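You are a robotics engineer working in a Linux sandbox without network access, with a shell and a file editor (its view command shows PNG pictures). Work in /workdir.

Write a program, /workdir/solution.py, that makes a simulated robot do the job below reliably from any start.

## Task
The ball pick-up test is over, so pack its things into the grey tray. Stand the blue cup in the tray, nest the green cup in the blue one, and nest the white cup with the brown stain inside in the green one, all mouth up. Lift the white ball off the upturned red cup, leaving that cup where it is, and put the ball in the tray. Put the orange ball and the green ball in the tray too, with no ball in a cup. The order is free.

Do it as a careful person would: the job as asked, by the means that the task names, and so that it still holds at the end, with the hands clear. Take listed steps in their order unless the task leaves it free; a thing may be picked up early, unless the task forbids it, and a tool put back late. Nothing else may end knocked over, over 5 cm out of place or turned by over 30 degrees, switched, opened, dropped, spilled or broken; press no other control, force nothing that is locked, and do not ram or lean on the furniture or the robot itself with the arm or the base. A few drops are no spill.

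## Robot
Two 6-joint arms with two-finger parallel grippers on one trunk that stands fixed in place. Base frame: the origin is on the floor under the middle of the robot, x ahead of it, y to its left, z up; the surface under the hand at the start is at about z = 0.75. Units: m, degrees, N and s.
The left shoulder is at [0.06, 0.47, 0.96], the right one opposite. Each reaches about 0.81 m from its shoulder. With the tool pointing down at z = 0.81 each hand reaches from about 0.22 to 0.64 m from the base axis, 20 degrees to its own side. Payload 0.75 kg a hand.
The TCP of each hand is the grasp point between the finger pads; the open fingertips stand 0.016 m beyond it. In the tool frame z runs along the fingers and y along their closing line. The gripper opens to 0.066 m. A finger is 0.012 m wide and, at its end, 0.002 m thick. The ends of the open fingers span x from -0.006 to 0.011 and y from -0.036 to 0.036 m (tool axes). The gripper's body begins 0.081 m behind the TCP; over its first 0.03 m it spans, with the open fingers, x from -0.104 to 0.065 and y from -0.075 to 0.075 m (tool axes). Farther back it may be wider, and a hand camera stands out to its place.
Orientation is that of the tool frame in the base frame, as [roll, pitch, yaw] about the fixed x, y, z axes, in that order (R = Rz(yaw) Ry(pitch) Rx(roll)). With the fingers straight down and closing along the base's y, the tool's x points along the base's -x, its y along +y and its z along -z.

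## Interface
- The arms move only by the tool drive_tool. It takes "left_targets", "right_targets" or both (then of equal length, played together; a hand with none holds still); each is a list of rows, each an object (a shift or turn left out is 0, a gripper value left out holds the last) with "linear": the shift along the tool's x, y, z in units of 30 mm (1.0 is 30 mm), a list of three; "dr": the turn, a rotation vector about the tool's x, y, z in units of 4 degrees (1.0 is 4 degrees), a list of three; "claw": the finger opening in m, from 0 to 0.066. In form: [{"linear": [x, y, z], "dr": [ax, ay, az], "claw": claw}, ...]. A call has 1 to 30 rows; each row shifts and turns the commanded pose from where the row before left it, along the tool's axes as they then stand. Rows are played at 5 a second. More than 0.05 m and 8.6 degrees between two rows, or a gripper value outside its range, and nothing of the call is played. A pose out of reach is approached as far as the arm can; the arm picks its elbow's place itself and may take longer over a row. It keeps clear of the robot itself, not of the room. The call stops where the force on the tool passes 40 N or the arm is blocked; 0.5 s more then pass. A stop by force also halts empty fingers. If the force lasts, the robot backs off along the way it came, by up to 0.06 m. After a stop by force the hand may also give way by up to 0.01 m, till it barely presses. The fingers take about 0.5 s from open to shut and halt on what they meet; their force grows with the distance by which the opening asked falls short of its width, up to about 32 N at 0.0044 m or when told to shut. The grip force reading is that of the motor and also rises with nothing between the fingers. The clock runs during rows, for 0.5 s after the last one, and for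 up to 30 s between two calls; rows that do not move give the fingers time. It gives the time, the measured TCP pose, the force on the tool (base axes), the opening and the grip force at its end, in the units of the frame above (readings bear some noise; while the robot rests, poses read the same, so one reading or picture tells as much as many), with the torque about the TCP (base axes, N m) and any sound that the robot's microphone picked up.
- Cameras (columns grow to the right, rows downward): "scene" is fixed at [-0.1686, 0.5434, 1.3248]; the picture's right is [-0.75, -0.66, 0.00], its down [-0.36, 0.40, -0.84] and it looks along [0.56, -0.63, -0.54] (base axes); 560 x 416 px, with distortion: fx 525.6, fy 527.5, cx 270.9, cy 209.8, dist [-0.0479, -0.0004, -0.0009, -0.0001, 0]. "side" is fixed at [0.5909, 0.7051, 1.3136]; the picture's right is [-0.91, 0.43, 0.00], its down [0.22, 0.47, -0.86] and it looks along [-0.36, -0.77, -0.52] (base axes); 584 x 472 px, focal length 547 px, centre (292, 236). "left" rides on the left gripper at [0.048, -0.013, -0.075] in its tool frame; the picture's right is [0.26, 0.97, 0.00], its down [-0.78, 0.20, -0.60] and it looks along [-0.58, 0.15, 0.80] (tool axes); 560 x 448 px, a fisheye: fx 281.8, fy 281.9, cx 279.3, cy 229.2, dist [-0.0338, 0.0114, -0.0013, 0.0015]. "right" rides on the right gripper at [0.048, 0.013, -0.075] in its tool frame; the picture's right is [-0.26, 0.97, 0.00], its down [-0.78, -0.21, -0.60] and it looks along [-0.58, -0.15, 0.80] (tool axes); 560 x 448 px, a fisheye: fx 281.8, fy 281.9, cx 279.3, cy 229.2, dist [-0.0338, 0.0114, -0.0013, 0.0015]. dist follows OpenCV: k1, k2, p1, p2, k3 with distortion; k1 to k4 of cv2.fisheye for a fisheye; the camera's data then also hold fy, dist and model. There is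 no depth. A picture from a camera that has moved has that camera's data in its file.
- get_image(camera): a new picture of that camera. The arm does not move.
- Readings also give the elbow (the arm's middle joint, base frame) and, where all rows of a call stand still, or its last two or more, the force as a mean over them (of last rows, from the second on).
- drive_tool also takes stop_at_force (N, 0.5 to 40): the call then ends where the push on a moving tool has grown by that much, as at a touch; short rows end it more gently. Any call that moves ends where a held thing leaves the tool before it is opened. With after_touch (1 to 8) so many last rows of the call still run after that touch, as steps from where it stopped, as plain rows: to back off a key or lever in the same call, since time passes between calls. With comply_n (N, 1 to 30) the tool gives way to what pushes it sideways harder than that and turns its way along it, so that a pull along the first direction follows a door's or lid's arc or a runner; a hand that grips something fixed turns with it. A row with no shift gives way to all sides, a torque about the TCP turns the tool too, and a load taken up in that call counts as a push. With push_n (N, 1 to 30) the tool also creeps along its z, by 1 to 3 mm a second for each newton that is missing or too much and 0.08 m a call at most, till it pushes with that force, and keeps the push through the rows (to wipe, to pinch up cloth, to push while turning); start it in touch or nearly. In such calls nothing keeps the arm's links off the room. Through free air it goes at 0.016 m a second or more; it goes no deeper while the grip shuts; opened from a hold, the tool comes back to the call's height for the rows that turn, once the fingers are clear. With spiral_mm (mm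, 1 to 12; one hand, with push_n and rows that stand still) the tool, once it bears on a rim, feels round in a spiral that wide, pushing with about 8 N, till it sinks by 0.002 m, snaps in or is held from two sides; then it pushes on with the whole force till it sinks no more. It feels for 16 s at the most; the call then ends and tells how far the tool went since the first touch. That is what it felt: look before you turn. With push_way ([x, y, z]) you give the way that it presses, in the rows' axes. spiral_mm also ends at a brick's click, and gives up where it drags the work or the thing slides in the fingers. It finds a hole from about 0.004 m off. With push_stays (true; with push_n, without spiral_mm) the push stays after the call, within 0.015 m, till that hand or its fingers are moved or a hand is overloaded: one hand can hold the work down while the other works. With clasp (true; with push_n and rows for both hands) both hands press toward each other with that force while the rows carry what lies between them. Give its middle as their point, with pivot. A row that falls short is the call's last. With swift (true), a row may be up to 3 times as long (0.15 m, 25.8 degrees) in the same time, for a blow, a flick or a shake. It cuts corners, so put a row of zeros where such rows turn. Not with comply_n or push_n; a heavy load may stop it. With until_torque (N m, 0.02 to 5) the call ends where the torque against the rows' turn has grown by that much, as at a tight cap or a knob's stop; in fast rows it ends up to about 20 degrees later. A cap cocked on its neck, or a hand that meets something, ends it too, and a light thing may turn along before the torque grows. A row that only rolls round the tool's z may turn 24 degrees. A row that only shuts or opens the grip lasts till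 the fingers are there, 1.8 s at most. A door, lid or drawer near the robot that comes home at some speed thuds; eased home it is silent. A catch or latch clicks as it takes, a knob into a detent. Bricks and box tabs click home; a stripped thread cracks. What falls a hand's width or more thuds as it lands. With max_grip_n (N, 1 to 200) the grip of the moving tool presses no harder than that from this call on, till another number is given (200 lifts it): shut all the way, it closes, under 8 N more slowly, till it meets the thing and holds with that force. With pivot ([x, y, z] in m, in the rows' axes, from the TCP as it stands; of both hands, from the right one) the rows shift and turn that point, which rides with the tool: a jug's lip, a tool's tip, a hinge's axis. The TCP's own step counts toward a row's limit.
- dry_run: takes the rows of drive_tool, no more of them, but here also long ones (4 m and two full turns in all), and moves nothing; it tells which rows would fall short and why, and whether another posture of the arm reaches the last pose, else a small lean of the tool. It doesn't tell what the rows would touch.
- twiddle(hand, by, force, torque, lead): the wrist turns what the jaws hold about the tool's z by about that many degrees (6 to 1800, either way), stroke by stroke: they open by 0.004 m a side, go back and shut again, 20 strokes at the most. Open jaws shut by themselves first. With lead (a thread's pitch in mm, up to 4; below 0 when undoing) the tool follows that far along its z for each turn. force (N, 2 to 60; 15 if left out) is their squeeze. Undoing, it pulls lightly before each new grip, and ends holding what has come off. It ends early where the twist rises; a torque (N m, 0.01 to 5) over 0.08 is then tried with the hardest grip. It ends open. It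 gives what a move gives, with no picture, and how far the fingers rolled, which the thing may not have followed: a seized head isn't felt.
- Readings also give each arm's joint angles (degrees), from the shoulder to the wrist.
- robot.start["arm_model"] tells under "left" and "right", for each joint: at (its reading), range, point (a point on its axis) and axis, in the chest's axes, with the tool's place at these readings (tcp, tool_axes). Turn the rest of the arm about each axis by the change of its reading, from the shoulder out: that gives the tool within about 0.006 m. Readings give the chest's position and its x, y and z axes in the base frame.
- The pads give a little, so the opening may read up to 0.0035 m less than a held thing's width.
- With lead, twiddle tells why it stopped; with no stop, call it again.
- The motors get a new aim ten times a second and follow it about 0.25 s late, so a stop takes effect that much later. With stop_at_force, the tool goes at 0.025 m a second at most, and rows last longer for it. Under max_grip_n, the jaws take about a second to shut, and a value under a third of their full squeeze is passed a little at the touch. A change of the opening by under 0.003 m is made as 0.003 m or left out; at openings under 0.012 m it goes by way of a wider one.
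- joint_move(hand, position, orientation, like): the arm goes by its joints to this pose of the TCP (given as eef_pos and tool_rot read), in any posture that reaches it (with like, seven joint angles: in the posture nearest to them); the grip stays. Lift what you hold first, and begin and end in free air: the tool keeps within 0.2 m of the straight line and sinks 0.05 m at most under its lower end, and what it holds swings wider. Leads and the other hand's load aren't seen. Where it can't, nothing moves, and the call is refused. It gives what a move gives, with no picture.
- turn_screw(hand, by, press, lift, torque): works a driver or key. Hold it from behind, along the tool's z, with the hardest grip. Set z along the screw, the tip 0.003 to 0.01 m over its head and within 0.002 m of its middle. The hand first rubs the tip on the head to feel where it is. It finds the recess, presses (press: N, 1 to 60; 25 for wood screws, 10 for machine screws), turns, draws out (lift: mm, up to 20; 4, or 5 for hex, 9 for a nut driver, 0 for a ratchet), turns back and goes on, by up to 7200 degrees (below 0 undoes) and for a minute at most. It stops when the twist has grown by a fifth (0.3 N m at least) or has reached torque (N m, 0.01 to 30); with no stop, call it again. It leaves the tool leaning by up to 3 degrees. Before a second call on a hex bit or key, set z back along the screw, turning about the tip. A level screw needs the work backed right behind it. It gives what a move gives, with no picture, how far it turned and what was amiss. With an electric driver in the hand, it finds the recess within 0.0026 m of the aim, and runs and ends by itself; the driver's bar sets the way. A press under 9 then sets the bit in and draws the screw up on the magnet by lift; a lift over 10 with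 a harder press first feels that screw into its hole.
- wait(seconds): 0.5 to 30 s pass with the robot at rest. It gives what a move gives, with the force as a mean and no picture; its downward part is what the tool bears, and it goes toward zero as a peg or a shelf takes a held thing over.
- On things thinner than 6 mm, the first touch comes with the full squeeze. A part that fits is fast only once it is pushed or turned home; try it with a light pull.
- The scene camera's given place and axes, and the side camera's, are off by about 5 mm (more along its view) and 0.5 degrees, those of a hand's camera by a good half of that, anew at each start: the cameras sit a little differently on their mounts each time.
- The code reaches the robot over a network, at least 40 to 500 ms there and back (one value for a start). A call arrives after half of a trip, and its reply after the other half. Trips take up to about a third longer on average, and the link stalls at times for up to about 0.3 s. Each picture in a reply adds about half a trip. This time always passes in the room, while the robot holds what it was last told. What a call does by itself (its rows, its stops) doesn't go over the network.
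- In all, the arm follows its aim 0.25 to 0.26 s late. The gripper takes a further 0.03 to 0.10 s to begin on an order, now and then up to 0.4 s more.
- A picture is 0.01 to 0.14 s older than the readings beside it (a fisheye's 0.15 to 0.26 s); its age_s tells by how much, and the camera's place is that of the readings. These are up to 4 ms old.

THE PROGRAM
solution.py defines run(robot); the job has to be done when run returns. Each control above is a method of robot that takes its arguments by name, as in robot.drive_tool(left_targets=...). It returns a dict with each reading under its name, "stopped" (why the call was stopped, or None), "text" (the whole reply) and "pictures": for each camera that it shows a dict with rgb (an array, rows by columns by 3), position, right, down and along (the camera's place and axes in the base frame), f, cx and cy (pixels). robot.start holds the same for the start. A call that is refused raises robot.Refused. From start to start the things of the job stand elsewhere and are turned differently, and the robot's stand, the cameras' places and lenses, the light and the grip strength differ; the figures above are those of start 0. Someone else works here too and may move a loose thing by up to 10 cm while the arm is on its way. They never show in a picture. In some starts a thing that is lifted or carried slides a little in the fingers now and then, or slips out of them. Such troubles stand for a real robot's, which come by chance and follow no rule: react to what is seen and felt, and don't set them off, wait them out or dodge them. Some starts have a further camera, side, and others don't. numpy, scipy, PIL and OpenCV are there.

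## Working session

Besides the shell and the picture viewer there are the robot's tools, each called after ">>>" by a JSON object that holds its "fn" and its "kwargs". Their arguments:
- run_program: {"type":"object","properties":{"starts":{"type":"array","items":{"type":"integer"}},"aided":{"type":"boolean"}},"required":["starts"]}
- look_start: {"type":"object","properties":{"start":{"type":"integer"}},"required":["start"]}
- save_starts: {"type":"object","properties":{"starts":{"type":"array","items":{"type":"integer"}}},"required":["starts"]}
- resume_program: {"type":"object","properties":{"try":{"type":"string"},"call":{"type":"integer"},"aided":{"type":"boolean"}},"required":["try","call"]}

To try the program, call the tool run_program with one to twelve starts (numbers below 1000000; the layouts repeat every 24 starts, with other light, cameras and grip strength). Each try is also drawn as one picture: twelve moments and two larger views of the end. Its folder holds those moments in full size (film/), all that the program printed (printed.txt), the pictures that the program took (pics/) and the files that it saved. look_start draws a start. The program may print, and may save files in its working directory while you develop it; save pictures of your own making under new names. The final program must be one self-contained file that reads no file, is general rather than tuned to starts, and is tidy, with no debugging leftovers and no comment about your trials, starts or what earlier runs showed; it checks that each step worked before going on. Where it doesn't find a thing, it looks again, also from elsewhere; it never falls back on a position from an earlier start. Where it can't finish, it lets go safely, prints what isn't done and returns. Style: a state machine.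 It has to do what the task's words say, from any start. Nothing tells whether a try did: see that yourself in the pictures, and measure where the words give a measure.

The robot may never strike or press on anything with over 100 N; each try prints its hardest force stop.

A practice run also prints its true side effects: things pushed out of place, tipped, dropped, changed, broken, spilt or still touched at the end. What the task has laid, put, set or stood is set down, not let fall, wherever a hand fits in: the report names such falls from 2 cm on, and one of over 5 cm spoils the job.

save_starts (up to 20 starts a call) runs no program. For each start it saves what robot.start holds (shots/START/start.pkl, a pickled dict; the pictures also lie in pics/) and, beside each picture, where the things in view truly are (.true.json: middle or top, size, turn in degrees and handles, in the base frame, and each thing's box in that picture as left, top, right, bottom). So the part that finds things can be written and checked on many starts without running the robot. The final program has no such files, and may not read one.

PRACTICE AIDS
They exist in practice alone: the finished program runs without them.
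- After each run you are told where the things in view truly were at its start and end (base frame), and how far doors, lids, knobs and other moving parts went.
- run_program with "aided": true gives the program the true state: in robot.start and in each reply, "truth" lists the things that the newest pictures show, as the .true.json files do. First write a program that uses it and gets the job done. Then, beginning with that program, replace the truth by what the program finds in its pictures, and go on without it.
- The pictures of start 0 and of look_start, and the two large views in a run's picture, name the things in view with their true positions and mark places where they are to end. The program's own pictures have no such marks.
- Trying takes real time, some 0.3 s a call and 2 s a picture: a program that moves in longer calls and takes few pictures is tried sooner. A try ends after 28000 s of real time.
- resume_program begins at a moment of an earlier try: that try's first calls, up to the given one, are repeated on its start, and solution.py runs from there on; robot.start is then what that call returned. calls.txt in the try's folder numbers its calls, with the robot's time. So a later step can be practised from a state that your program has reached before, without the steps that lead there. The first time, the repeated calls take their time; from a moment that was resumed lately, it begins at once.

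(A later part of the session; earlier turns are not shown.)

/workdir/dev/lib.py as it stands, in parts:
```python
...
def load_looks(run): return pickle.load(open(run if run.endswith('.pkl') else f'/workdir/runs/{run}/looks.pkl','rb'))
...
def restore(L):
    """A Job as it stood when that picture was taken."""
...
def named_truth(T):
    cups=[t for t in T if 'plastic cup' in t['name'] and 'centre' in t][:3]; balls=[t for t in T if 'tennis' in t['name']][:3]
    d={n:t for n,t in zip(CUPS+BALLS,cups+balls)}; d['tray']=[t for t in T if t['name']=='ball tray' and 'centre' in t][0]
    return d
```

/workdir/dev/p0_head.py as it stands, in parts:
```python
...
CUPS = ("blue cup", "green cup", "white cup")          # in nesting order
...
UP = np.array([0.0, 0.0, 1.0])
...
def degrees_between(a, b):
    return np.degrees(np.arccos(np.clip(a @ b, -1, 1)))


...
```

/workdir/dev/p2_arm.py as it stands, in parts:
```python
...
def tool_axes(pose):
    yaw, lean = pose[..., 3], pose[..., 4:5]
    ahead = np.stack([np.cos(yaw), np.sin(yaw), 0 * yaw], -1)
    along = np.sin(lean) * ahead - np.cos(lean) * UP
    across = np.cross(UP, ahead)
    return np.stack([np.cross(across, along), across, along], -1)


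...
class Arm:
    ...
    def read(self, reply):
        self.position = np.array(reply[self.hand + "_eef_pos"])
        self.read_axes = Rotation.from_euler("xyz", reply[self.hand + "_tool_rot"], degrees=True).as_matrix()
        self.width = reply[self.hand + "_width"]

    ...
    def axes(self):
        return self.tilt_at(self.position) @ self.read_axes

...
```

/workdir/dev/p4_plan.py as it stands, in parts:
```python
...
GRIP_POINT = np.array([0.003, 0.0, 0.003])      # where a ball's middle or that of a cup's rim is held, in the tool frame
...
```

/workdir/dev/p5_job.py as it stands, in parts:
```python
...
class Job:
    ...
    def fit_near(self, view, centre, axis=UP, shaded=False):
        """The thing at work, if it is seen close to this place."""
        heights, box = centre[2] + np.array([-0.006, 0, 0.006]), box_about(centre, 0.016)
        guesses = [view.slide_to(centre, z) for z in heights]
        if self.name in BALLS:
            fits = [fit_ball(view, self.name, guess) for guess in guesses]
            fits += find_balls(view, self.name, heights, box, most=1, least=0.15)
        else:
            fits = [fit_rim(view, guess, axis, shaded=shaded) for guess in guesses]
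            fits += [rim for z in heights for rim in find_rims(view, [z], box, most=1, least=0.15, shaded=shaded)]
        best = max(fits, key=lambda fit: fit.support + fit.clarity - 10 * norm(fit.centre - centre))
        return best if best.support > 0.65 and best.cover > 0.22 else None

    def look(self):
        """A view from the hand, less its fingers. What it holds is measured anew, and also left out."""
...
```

```bash
cd /workdir && sed -i 's/best.support > 0.65 and best.cover > 0.22/best.support > 0.55 and best.cover > 0.22/' dev/p5_job.py && cat > dev/t.py <<'E'
exec(open('/workdir/dev/lib.py').read())
import os, multiprocessing as mp
KK=[0]
def one(run):
    R=[]
    for i,L in enumerate(load_looks(run)):
        if L['name'] not in CUPS or not L['truth'] or L['state'] not in ('grip','carry','set_down'): continue
        j,pic=restore(L); T=named_truth(L['truth']); arm=j.arm; v=arm.look(); t=T[j.name]; p=np.array(t['centre'])+(0,0,.0212)
        row=[j.hold is not None]
        for KK[0] in (-1,0.1,.2,.35,.7):
            if j.hold is None: r=j.fit_near(v,j.goal[:3]+tool_axes(j.goal)@GRIP_POINT,shaded=True)
            else: r=j.fit_near(v,arm.position+arm.axes@j.hold.centre,arm.axes@j.hold.axis,shaded=True)
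            row+=[np.nan]*3 if r is None else [(r.centre-p)[2]*1000,abs(degrees_between(r.axis,UP)-t['tilt']),r.support]
        R.append(row)
    return R
with mp.Pool(2) as p: R=np.array(sum(p.map(one,[os.path.basename(d) for d in sorted(glob.glob('runs/00[78]*'))],1),[]))
for h in (0,1):
    A=R[R[:,0]==h,1:]; print(np.isnan(A).sum(0)); print(np.nanpercentile(A,[0,5,50,95,100],axis=0))
E
export OMP_NUM_THREADS=1; python3 dev/t.py
```

```text
[0 0 0 0 0 0 0 0 0 0 0 0 0 0 0]
[[-3.09  0.28  0.56 -3.25  0.36  0.65 -7.18  0.35  0.68 -7.35  0.36  0.78 -9.56  0.27  0.72]
 [-1.81  0.66  0.65 -1.78  0.69  0.73 -2.04  0.66  0.76 -4.71  0.75  0.81 -7.63  0.58  0.81]
 [ 0.73  1.73  0.88  0.73  1.79  0.9   0.62  1.81  0.9   0.53  1.9   0.93  0.1   2.02  0.93]
 [ 3.76  4.48  1.    3.95  4.65  1.    3.88  4.37  1.    3.66  3.79  1.    3.11  4.96  1.  ]
 [ 4.66  8.48  1.    4.66  8.9   1.    4.67  7.21  1.    4.68  4.99  1.    4.57  7.26  1.  ]]
[1 1 1 0 0 0 0 0 0 0 0 0 0 0 0]
[[-10.52   0.01   0.6  -10.36   0.02   0.62 -10.24   0.01   0.68 -10.63   0.02   0.74  -9.02   0.03   0.75]
 [ -4.6    0.12   0.67  -4.57   0.05   0.68  -4.44   0.11   0.74  -4.22   0.11   0.79  -4.81   0.11   0.82]
 [ -0.91   0.75   0.81  -0.91   0.83   0.83  -1.01   0.74   0.86  -1.16   0.89   0.88  -1.28   0.96   0.89]
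 [  2.34   3.49   0.99   2.31   4.13   0.97   1.89   3.44   0.97   1.81   4.01   0.97   1.74   4.     0.99]
 [  3.6    7.49   0.99   3.35   6.44   0.99   3.03   6.63   0.99   3.07   4.68   0.99   3.13   4.67   0.99]]
```

```bash
cd /workdir && wc -l dev/p*.py dev/z_dev.py && cat dev/p0_head.py dev/p1_vision.py
```

```text
   94 dev/p0_head.py
  466 dev/p1_vision.py
  220 dev/p2_arm.py
  234 dev/p3_bench.py
  141 dev/p4_plan.py
  341 dev/p5_job.py
   70 dev/z_dev.py
 1566 total
"""Pack three cups (nested) and three balls into the grey tray.

The fixed cameras give a rough map of the bench. Every grip and every set-down
is then guided by the working hand's own camera, by fitting the known shapes
(cup rim, ball outline, tray outline) to its pictures. A state machine picks the
next step from what is seen, and checks each step before it goes on.
"""
import collections
import copy

import cv2
import numpy as np
from scipy.spatial.transform import Rotation

# Sizes of the things (m).
TABLE_Z = 0.75
BALL_R = 0.02
CUP_H, CUP_R, CUP_FOOT_R = 0.045, 0.025, 0.016
RIM_R, RIM_TUBE = 0.0237, 0.0013          # the rolled rim: a ring of round section
RIM_H = CUP_H - RIM_TUBE
NEST_RISE = 0.0065
TRAY_HALF = np.array([0.085, 0.055])
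TRAY_H, TRAY_WALL, TRAY_FLOOR, TRAY_CORNER = 0.028, 0.003, 0.004, 0.011
ON_RED_CUP = 0.046                        # height of the seat that the upturned cup gives a ball
BENCH = (0.12, 0.80, -0.62, 0.62)         # x and y range that is searched
STAND_FRONT, STAND_TOP = 0.175, 0.835     # the plate that the robot's arms stand on
POSE_ERROR = 0.01                         # by how much a hand may lie off its reading
BACK_ROW, BACK_ROW_TOP = 0.73, 0.89       # the back of the bench, where tall things stand
CLUTTER_H = 0.025                         # taken as the height of other things on the bench

# Heights of the moves (m).
TRAVEL_Z = 0.90                           # of the empty hand
CARRY_Z = 0.812                           # of a carried thing's underside, at least
LAST_DESCENT = 0.036                      # from the last look to where a thing is let go
NEST_RELEASE = 0.016                      # of a cup's rim above that of the cup it is let go in

CUPS = ("blue cup", "green cup", "white cup")          # in nesting order
BALLS = ("white ball", "orange ball", "green ball")

UP = np.array([0.0, 0.0, 1.0])


# ---------------------------------------------------------------- geometry

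def rot(vector):
    return Rotation.from_rotvec(np.array(vector, float)).as_matrix()


def rotvec(matrix):
    return Rotation.from_matrix(matrix).as_rotvec()


def norm(v):
    return np.linalg.norm(v, axis=-1)


def unit(v):
    return v / np.maximum(norm(v), 1e-12)[..., None]


def flat_distance(a, b):
    return norm(np.asarray(a)[..., :2] - np.asarray(b)[..., :2])


def at_height(point, z):
    return np.array([point[0], point[1], z])


def circle(n):
    angle = np.arange(n) * 2 * np.pi / n
    return np.c_[np.cos(angle), np.sin(angle), np.zeros(n)]


def ring(centre, axis, radius, n):
    """n points on the circle about each centre and axis."""
    u = unit(np.cross(axis, [0.31, 0.95, 0.02]))
    v = np.cross(axis, u)
    c = circle(n)
    spokes = c[:, :1] * u[..., None, :] + c[:, 1:2] * v[..., None, :]
    return np.asarray(centre)[..., None, :] + np.asarray(radius)[..., None, None] * spokes


def turn_onto(a, b):
    """The least rotation that takes the unit vector a to b."""
    return rot(unit(np.cross(a, b)) * np.arccos(np.clip(a @ b, -1, 1)))


def degrees_between(a, b):
    return np.degrees(np.arccos(np.clip(a @ b, -1, 1)))


def box_about(point, reach):
    return point[0] - reach, point[0] + reach, point[1] - reach, point[1] + reach


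# ------------------------------------------------------------------ vision

class View:
    """A picture with its camera model.

    `tone` holds, per pixel, log brightness and the log ratios red/green and
    blue/green, all taken against the bare bench as this camera shows it.
    """

    def __init__(self, picture, bench_tone=None):
        self.origin = np.array(picture["position"], float)
        axes = np.array([picture["right"], picture["down"], picture["along"]], float).T
        self.axes = Rotation.from_matrix(axes).as_matrix()
        self.focal = np.array([picture["f"], picture.get("fy", picture["f"])])
        self.centre = np.array([picture["cx"], picture["cy"]])
        self.fisheye = picture.get("model") == "fisheye"
        self.dist = np.zeros(5)
        dist = picture.get("dist", ())
        self.dist[:len(dist)] = dist
        rgb = np.asarray(picture["rgb"], np.float32)
        log = np.log(cv2.GaussianBlur(rgb, (0, 0), 0.7) + 8)
        self.tone = np.dstack([log.mean(2), log[..., 0] - log[..., 1], log[..., 2] - log[..., 1]])
        self.bench_tone = self.measure_bench() if bench_tone is None else bench_tone
        self.tone -= self.bench_tone

    def measure_bench(self):
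        tones = self.plan(self.tone, TABLE_Z, (0.22, 0.46, -0.5, 0.5), 0.005).reshape(-1, 3)
        tones = tones[np.isfinite(tones[:, 0])]
        if len(tones) < 200:
            tones = self.tone.reshape(-1, 3)
        return np.median(tones[tones[:, 0] >= np.median(tones[:, 0])], 0)

    def turn_about(self, pivot, turn):
        self.origin = pivot + turn @ (self.origin - pivot)
        self.axes = turn @ self.axes

    def hiding(self, *solids):
        """A copy of the view in which these convex point sets are blanked out."""
        mask = np.zeros(self.tone.shape[:2], np.uint8)
        for points in solids:
            pixels = np.clip(self.project(points.reshape(-1, 3)), -3000, 3000)
            cv2.fillConvexPoly(mask, cv2.convexHull(np.rint(pixels).astype(np.int32)), 1)
        view = copy.copy(self)
        view.tone = np.where(mask[..., None] > 0, np.float32(np.nan), self.tone)
        return view

    def project(self, points):
        c = (np.asarray(points) - self.origin) @ self.axes
        k = self.dist
        if self.fisheye:
            r = np.maximum(np.hypot(c[..., 0], c[..., 1]), 1e-9)
            t = np.minimum(np.arctan2(r, c[..., 2]), 1.6)
            t2 = t * t
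            t = t * (1 + t2 * (k[0] + t2 * (k[1] + t2 * (k[2] + t2 * k[3]))))
            xy = c[..., :2] * (t / r)[..., None]
        else:
            z = np.maximum(c[..., 2], 1e-3)
            x, y = c[..., 0] / z, c[..., 1] / z
            r2 = np.minimum(x * x + y * y, 1.0)
            g = 1 + r2 * (k[0] + r2 * (k[1] + r2 * k[4]))
            xy = np.stack([x * g + 2 * k[2] * x * y + k[3] * (r2 + 2 * x * x),
                           y * g + 2 * k[3] * x * y + k[2] * (r2 + 2 * y * y)], -1)
        return xy * self.focal + self.centre

    def slide_to(self, point, z):
        """The point at height z that is seen in the same place."""
        ray = point - self.origin
        return self.origin + ray * (z - self.origin[2]) / ray[2]

    def pixels_per_m(self, point):
        return self.focal[0] / norm(point - self.origin)

    def sample(self, image, pixels):
        """Values of the image at these pixels; NaN where nothing is seen."""
        shape = pixels.shape[:-1]
        count = int(np.prod(shape))
        grid = np.zeros((count // 1024 + 1) * 2048, np.float32)
        grid[:2 * count] = np.clip(pixels, -9, 9999).ravel()
        values = cv2.remap(image, grid.reshape(-1, 1024, 2), None, cv2.INTER_LINEAR,
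                           borderValue=(np.nan,) * 3)
        values = values.reshape((-1,) + image.shape[2:])[:count].reshape(shape + image.shape[2:])
        if self.fisheye:
            values[norm(pixels - self.centre) > 1.03 * self.focal[0]] = np.nan
        return values

    def tones_at(self, points):
        return self.sample(self.tone, self.project(points))

    def plan(self, image, z, box, step):
        """The image laid out on the level plane at height z, indexed [x, y]."""
        return self.sample(image, self.project(level_grid(z, box, step)))


def level_grid(z, box, step):
    x, y = np.meshgrid(np.arange(box[0], box[1], step), np.arange(box[2], box[3], step),
                       indexing="ij")
    return np.dstack([x, y, np.full_like(x, z)])


def peaks(scores, points, least, apart, most):
    """The best-scoring points that lie well apart, best first."""
    keep = scores >= least
    scores, points = scores[keep], points[keep]
    found = []
    while len(scores) and len(found) < most:
        best = points[np.argmax(scores)]
        found.append(best)
        keep = flat_distance(points, best) > apart
        scores, points = scores[keep], points[keep]
    return found


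def is_colour(tone, colour):
    light, red, blue = tone[..., 0], tone[..., 1], tone[..., 2]
    if colour == "orange ball":
        return (red > 0.2) & (red < 0.75) & (blue < -0.42)
    if colour == "green ball":
        return (red < -0.17) & (blue < -0.3) & (blue < 1.25 * red)
    if colour == "white ball":           # with the glow that a coloured neighbour throws on it
        return (abs(red) < 0.09 - np.minimum(blue, 0) / 2) & (blue > -0.4) & (blue - red < 0.03) & (light > -1.3)
    if colour == "blue cup":
        return (blue > 0.22) & (red < -0.08)
    if colour == "green cup":
        return (red < -0.25) & (blue < -0.12) & (blue > 1.1 * red)
    if colour == "white cup":
        return (abs(red) < 0.1) & (abs(blue) < 0.12) & (light > -1.2)
    if colour == "red cup":
        return (red > 0.7) & (blue > -0.35)
    if colour == "stain":
        return (red - blue > 0.25) & (red > 0.1) & (light < -0.7)
    raise ValueError(colour)


def channels(tone):
    """Red, green and blue, as shares of the bench's, from a tone."""
    green = tone[..., 0] - (tone[..., 1] + tone[..., 2]) / 3
    return np.exp(np.stack([green + tone[..., 1], green, green + tone[..., 2]], -1))


def fit_outline(view, outline, guess, spread, respond, spans):
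    """Fit the parameters of a closed outline to the edges in a picture.

    outline(parameters) gives its points in space. respond(at) gives the edge
    strength (1 for a clear edge), where at(shift) samples the tones across the
    outline. Returns the parameters, and how well they fit (see Sighting).
    """
    guess, spread = np.array(guess, float), np.array(spread, float)
    x = guess.copy()
    for span in spans:
        pixels = view.project(outline(x))
        tangent = unit(np.roll(pixels, -1, 0) - np.roll(pixels, 1, 0))
        normal = np.c_[tangent[:, 1], -tangent[:, 0]]
        normal *= np.sign(np.sum(normal * (pixels - pixels.mean(0))))
        steps = np.arange(-span, span + 0.01, 0.25)

        def at(shift):
            return view.sample(view.tone, pixels[:, None] + (steps + shift)[:, None] * normal[:, None])

        response = respond(at)
        seen = np.isfinite(response).all(1)
        response = np.nan_to_num(response)
        best = np.argmax(response * (1 - 0.25 * (steps / span) ** 2), 1)
        strength = response[np.arange(len(best)), best] * seen * (abs(steps[best]) < span - 0.1)
        edges = pixels + steps[best, None] * normal
        weight = np.clip(strength, 0, 1) ** 2

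        def misfit(parameters):
            return np.sum((edges - view.project(outline(parameters))) * normal, 1)

        for scale in (0.6 * span, 0.3 * span, 0.2 * span):
            error = misfit(x)
            slope = np.stack([(error - misfit(x + d)) * 100 for d in np.diag(spread / 100)], 1)
            w = 2 * weight / (1 + (error / max(scale, 0.5)) ** 2) ** 2
            x += spread * np.linalg.solve(slope.T * w @ slope + np.eye(len(x)),
                                          slope.T * w @ error - (x - guess) / spread)
    hits = (abs(misfit(x)) < max(1.0, 0.4 * span)) & (strength > 0.5)
    return x, (hits.sum() / max(seen.sum(), 1), hits.mean(), np.mean(hits * strength))


class Sighting:
    """Where a fit put a thing, and how well.

    `support` is the share of the outline in view that lies on an edge, `cover`
    that share of the whole outline, and `clarity` the edges' mean strength.
    """

    def __init__(self, centre, quality=(1, 1, 1), axis=UP, yaw=0.0):
        self.centre, self.axis, self.yaw = centre, axis, yaw
        self.support, self.cover, self.clarity = quality
        self.named_by_looks = True


def fit_rim(view, centre, axis=UP, height_spread=0.01, tilt_spread=0.08, shaded=False):
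    half = max(RIM_TUBE * view.pixels_per_m(centre), 0.9)
    # Close by, the rim's inner edge is sharp only on the side towards the camera.
    towards = unit(ring(centre, axis, RIM_R, 72) - centre) @ unit(np.cross(np.cross(axis, view.origin - centre), axis))
    close = np.clip(half - 2, 0, 1)
    inner_share = (0.5 + 0.35 * close * np.clip(2 * towards - 0.5, -1, 0.4))[:, None]

    def outline(x):
        return ring(x[:3], rot([x[3], x[4], 0]) @ axis, RIM_R, 72)

    def respond(at):
        gap = min(1.0, half)
        inner = at(gap - half)[..., 0] - at(-gap - half)[..., 0]
        outer = at(half - gap)[..., 0] - at(half + gap)[..., 0]
        if shaded:          # in the hand's shadow, the rim may be darker than what lies behind it
            outer = np.maximum(outer, -KK[0] * outer)
        inner, outer = (np.sign(step) * np.log1p(abs(step) / 0.05) for step in (inner, outer))
        return inner_share * inner + (1 - inner_share) * outer

    x, quality = fit_outline(
        view, outline, np.r_[centre, 0, 0], [0.01, 0.01, height_spread, tilt_spread, tilt_spread],
        respond, [half + 2, 0.5 * half + 1.5, 2])
    return Sighting(x[:3], quality, rot([x[3], x[4], 0]) @ axis)


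def rim_scores(view, z, box):
    """For each point of a level grid: how much of a bright rim lies round it."""
    step, margin = 0.001, 30
    wide = np.array(box) + np.array([-1, 1, -1, 1]) * margin * step
    light = view.plan(np.ascontiguousarray(view.tone[..., 0]), z, wide, step)
    light = cv2.GaussianBlur(light, (3, 3), 0.6)
    rows, cols = light.shape[0] - 2 * margin, light.shape[1] - 2 * margin
    total, seen = np.zeros((2, rows, cols), np.float32)
    spokes = circle(40)[:, :2]
    for spoke in spokes:
        inner, on, outer = (light[i:i + rows, j:j + cols] for i, j in
                            np.rint(margin + np.outer(RIM_R / step + np.array([-3.5, 0, 3.5]), spoke)).astype(int))
        ridge = np.clip((on - np.maximum(inner, outer)) / 0.06 + 0.1, -0.2, 1)
        known = np.isfinite(ridge)
        total += np.where(known, ridge, 0)
        seen += known
    return total / np.maximum(seen, len(spokes) / 2), level_grid(z, wide, step)[margin:-margin, margin:-margin]


def find_rims(view, heights, box, most=6, least=0.3, **spreads):
    """Level cup rims at about one of these heights, best first."""
    maps = [rim_scores(view, z, box) for z in heights]
    scores = np.concatenate([m[0].ravel() for m in maps])
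    points = np.concatenate([m[1].reshape(-1, 3) for m in maps])
    rims = []
    for point in peaks(scores, points, least, 0.02, most):
        rim = fit_rim(view, point, **spreads)
        if 0.4 < rim.support < 0.9 and len(heights) > 1:       # it may be a lower one of nested rims
            rim = max([rim] + [fit_rim(view, rim.centre + n * NEST_RISE * UP, **spreads) for n in (1, 2)],
                      key=lambda fit: fit.support)
        rims.append(rim)
    return rims


def cup_colours(view, rim):
    """Shares of each colour on the visible outer wall, and of stain inside."""
    depths = np.linspace(0.008, 0.04, 9)
    radii = np.interp(depths, [0, CUP_H], [RIM_R - 0.001, CUP_FOOT_R])
    middles = rim.centre - depths[:, None] * rim.axis
    wall = ring(middles, np.tile(rim.axis, (len(depths), 1)), radii, 36)
    floor = ring(np.tile(rim.centre - 0.04 * rim.axis, (3, 1)), np.tile(rim.axis, (3, 1)),
                 np.array([0.004, 0.008, 0.011]), 12)

    def off_axis_at_rim(points):
        ray = view.origin - points
        reach = ((rim.centre - points) @ rim.axis) / (ray @ rim.axis)
        return norm(points + reach[..., None] * ray - rim.centre)

    facing = np.sum(unit(wall - middles[:, None]) * unit(view.origin - wall), -1) > 0.25
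    shares = {}
    beyond_rim = off_axis_at_rim(wall) > CUP_R + 2.5 / view.pixels_per_m(rim.centre)
    for points, names in ((wall[facing & beyond_rim], CUPS),
                          (floor[off_axis_at_rim(floor) < RIM_R - 0.003], ("stain",))):
        tones = view.tones_at(points)
        tones = tones[np.isfinite(tones[:, 0])]
        if len(tones) >= 5:
            shares.update({name: is_colour(tones, name).mean() for name in names})
    return shares


def ball_outline(view, centre, n, scale=1.0):
    ray = centre - view.origin
    sine = np.minimum(BALL_R / norm(ray), 0.9)
    return ring(centre - ray * (sine ** 2)[..., None], unit(ray),
                scale * BALL_R * np.sqrt(1 - sine ** 2), n)


def tone_step(inner, outer, name):
    """How clearly two tones differ, as at the edge of this ball (1 is clear)."""
    step = inner - outer
    if name == "white ball":
        return norm(step * [1, 2, 2]) / 0.12
    return norm(step * [0.25, 1, 1]) / 0.15


def fit_ball(view, name, centre, height_spread=0.01):
    size = BALL_R * view.pixels_per_m(centre)
    inset = max(2.0, 0.05 * size)

    def respond(at):
        inner, outer, own = at(-1), at(1), at(-inset - 1)
        step = (channels(inner) - channels(outer)) / np.mean(channels(own), -1, keepdims=True)
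        if name == "white ball":
            step = norm(step) + 2 * np.maximum(tray_tint(outer - inner), 0)
        else:
            step = norm(step - 0.7 * np.mean(step, -1, keepdims=True))
        return np.log1p(step / 0.08) * np.where(is_colour(own, name), 1, 0.3)

    x, quality = fit_outline(
        view, lambda x: ball_outline(view, x, 60), centre, [0.01, 0.01, height_spread],
        respond, [0.15 * size + 2, 0.1 * size + 1.5, 0.05 * size + 1.5, 2])
    return Sighting(x, quality)


def find_balls(view, name, heights, box, most=3, least=0.3, **spreads):
    """Balls of this colour with their middle at about one of these heights, best first."""
    points = np.concatenate([level_grid(z, box, 0.003).reshape(-1, 3) for z in heights])
    for scale in (0.1, 0.55):
        inside = is_colour(view.tones_at(ball_outline(view, points, 6, scale)), name)
        points = points[inside.mean(1) > 0.45]
    if not len(points):
        return []
    core, inner, outer = (view.tones_at(ball_outline(view, points, 20, s)) for s in (0.64, 0.88, 1.12))
    sharpness = tone_step(inner, outer, name) - 0.7 * tone_step(inner, core, name)
    scores = np.nansum(np.tanh(np.maximum(sharpness, 0)) * is_colour(inner, name) * is_colour(core, name), 1)
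    scores /= np.maximum(np.isfinite(inner + outer)[..., 0].sum(1), 12)
    fits = [fit_ball(view, name, point, **spreads) for point in peaks(scores, points, least, 0.015, most)]
    return sorted(fits, key=lambda fit: -fit.support - fit.cover / 2)


def tray_edge(n=80):
    """Points round the tray's outer wall in its own frame, with their normals."""
    straight = TRAY_HALF - TRAY_CORNER
    arcs = [np.r_[straight * corner, 0] + TRAY_CORNER * circle(24)[np.arange(6 * i, 6 * i + 7) % 24]
            for i, corner in enumerate([(1, 1), (-1, 1), (-1, -1), (1, -1)])]
    path = np.vstack(arcs + [arcs[0][:1]])
    length = np.r_[0, np.cumsum(norm(np.diff(path, axis=0)))]
    marks = np.linspace(0, length[-1], n, endpoint=False)
    points = np.stack([np.interp(marks, length, path[:, i]) for i in range(3)], 1)
    return points, unit(np.cross(np.roll(points, -1, 0) - np.roll(points, 1, 0), UP))


TRAY_EDGE, TRAY_NORMALS = tray_edge()


def tray_tint(tone):
    return tone[..., 2] - tone[..., 1]


def fit_tray(view, centre, yaw, stray, height_spread, tilt_spread):
    """Fit the tray's silhouette, up to `stray` from the guess; its centre is the middle of its underside."""
    turn = rot(yaw * UP)
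    facing = np.sum(TRAY_NORMALS @ turn.T * (view.origin - centre - TRAY_EDGE @ turn.T), 1) > 0
    shape = TRAY_EDGE + np.where(facing, 0.001, TRAY_H)[:, None] * UP
    scale = view.pixels_per_m(centre)
    gap = max(2.0, 0.0015 * scale)

    def outline(x):
        return x[:3] + shape @ (rot([x[4], x[5], 0]) @ rot(x[3] * UP)).T

    def respond(at):
        inner, outer = (tray_tint(at(side * gap) + at(side * gap * 2)) / 2 for side in (-1, 1))
        by_tint = cv2.blur(inner - outer, (5, 1)) / 0.06
        # Against a ground of the tray's own tint, only brightness shows its edge.
        by_light = (at(-gap / 2) - at(gap / 2))[..., 0] / 0.16
        by_light = np.tanh(np.where(facing[:, None], abs(by_light), by_light)) * (np.minimum(inner, outer) > 0.04)
        return np.maximum(by_tint, by_light) * ((inner < 0.3) & (outer > -0.12))

    x, quality = fit_outline(
        view, outline, np.r_[centre, yaw, 0, 0], [stray, stray, height_spread, 10 * stray, tilt_spread, tilt_spread],
        respond, [stray * scale + 1, stray / 2 * scale + 1, 0.002 * scale + 2.5, 0.001 * scale + 3])
    return Sighting(x[:3], quality, rot([x[4], x[5], 0]) @ UP, x[3])


def find_tray(view, box, yaws):
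    """The place and yaw of the patch of the tray's size that is most bluer than the bench round it."""
    step, margin = 0.003, 38
    wide = np.array(box) + np.array([-1, 1, -1, 1]) * margin * step
    z = TABLE_Z + TRAY_H / 2
    tone = view.plan(view.tone, z, wide, step)
    tint = tray_tint(tone)
    usable = (tone[..., 0] > -0.9) & (tint > -0.1) & (tint < 0.2)
    vote = np.where(usable, np.clip((tint - 0.05) / 0.03, -1, 1), 0).astype(np.float32)
    offsets = level_grid(0, np.array([-margin, margin + 0.5, -margin, margin + 0.5]) * step, step)
    best = (-np.inf, None, None)
    for yaw in yaws:
        outside = np.max(abs(offsets @ rot(yaw * UP))[..., :2] - TRAY_HALF, -1)
        inner, band = outside < 0, (outside > 0.006) & (outside < 0.022)
        template = (inner / inner.sum() - band / band.sum()).astype(np.float32)
        scores = cv2.matchTemplate(vote, template, cv2.TM_CCORR) / 2
        i, j = np.unravel_index(np.argmax(scores), scores.shape)
        if scores[i, j] > best[0]:
            best = scores[i, j], np.array([box[0] + i * step, box[2] + j * step, TABLE_Z]), yaw
    return best[1:]


def find_red_cup(view):
    """Where the upturned red cup stands, or None."""
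    points = level_grid(TABLE_Z, BENCH, 0.003).reshape(-1, 3)
    heights = np.array([0.01, 0.02, 0.03])
    wall = ring(heights[:, None] * UP, np.tile(UP, (3, 1)),
                np.interp(heights, [0, CUP_H], [RIM_R - 0.002, CUP_FOOT_R]), 12).reshape(-1, 3)
    points = points[is_colour(view.tones_at(points[:, None] + wall[12:24:3]), "red cup").any(1)]
    if not len(points):
        return None
    facing = unit(wall * [1, 1, 0]) @ unit(view.origin - points).T > -0.1
    red = is_colour(view.tones_at(points[:, None] + wall), "red cup") & facing.T
    around = is_colour(view.tones_at(points[:, None] + 0.034 * circle(12)), "red cup")
    scores = red.sum(1) / facing.sum(0) - around.mean(1)
    if scores.max() < 0.6:
        return None
    best = points[np.argmax(scores)]
    return points[(scores > scores.max() - 0.08) & (flat_distance(points, best) < 0.015)].mean(0)


def bare_bench(view):
    """On a 5 mm grid over the bench: where this picture shows the bare top."""
    tone = view.plan(view.tone, TABLE_Z, BENCH, 0.005)
    return (abs(tone[..., 0]) < 0.4) & (abs(tone[..., 1]) < 0.06) & (abs(tray_tint(tone)) < 0.05)


def fingertip_edges(width):
    """Points on the fingertips' outlines in the tool frame, and their edges' directions."""
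    along = np.linspace(0.15, 0.85, 8)[:, None]
    points, directions = [], []
    for side in (-1, 1):
        pad, back = side * width / 2, side * (width / 2 + 0.0023)
        corners = np.array([[0.0116, back + side * 0.0063, 0.0], [0.0082, back, 0.016],
                            [0.0082, pad, 0.016], [-0.0015, pad, 0.016], [-0.0053, pad, -0.004]])
        for a, b in corners[[[0, 1], [2, 3], [3, 4]]]:
            points.append(a + along * (b - a))
            directions.append(np.tile(-side * unit(b - a), (8, 1)))
    return np.vstack(points), np.vstack(directions)


def fit_fingertips(view, tcp, axes, width):
    """By how much (tool axes) the fingertips seem shifted, and the share of their edges found."""
    points, directions = fingertip_edges(width)
    light = np.exp(view.tone[..., 0])

    def pixels(shift):
        return view.project(tcp + (points + shift) @ axes.T)

    tangent = unit(pixels(0.001 * directions) - pixels(0))
    normal = np.c_[tangent[:, 1], -tangent[:, 0]]

    def contrast(places, normals, gap):
        outside, inside = (view.sample(light, places + side * gap * normals) for side in (1, -1))
        return np.nan_to_num(outside - inside) * (view.sample(light, places - 3 * normals) < 0.45)

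    steps = np.arange(-0.012, 0.0121, 0.001)
    shifts = np.stack(np.meshgrid(steps, steps, steps[::2]), -1).reshape(-1, 3)
    scores = np.clip(contrast(pixels(shifts[:, None]), normal, 3), 0, 0.15).mean(1)
    shift = shifts[np.argmax(scores - 0.5 * norm(shifts))]
    for span in (4, 2):
        offsets = np.arange(-span, span + 0.01, 0.25)
        places = pixels(shift)[:, None] + offsets[:, None] * normal[:, None]
        response = contrast(places, normal[:, None], 1)
        edges = places[np.arange(len(places)), np.argmax(response, 1)]
        found = response.max(1) > 0.04
        for _ in range(3):
            error = np.sum((edges - pixels(shift)) * normal, 1)
            slope = np.stack([np.sum((pixels(shift + d) - pixels(shift)) * normal, 1)
                              for d in 0.001 * np.eye(3)], 1)
            w = found / (1 + error ** 2)
            shift = shift + 0.001 * np.linalg.solve(slope.T * w @ slope + 0.1 * np.eye(3), slope.T * w @ error)
    return shift, np.mean(found & (abs(error) < 1))
```

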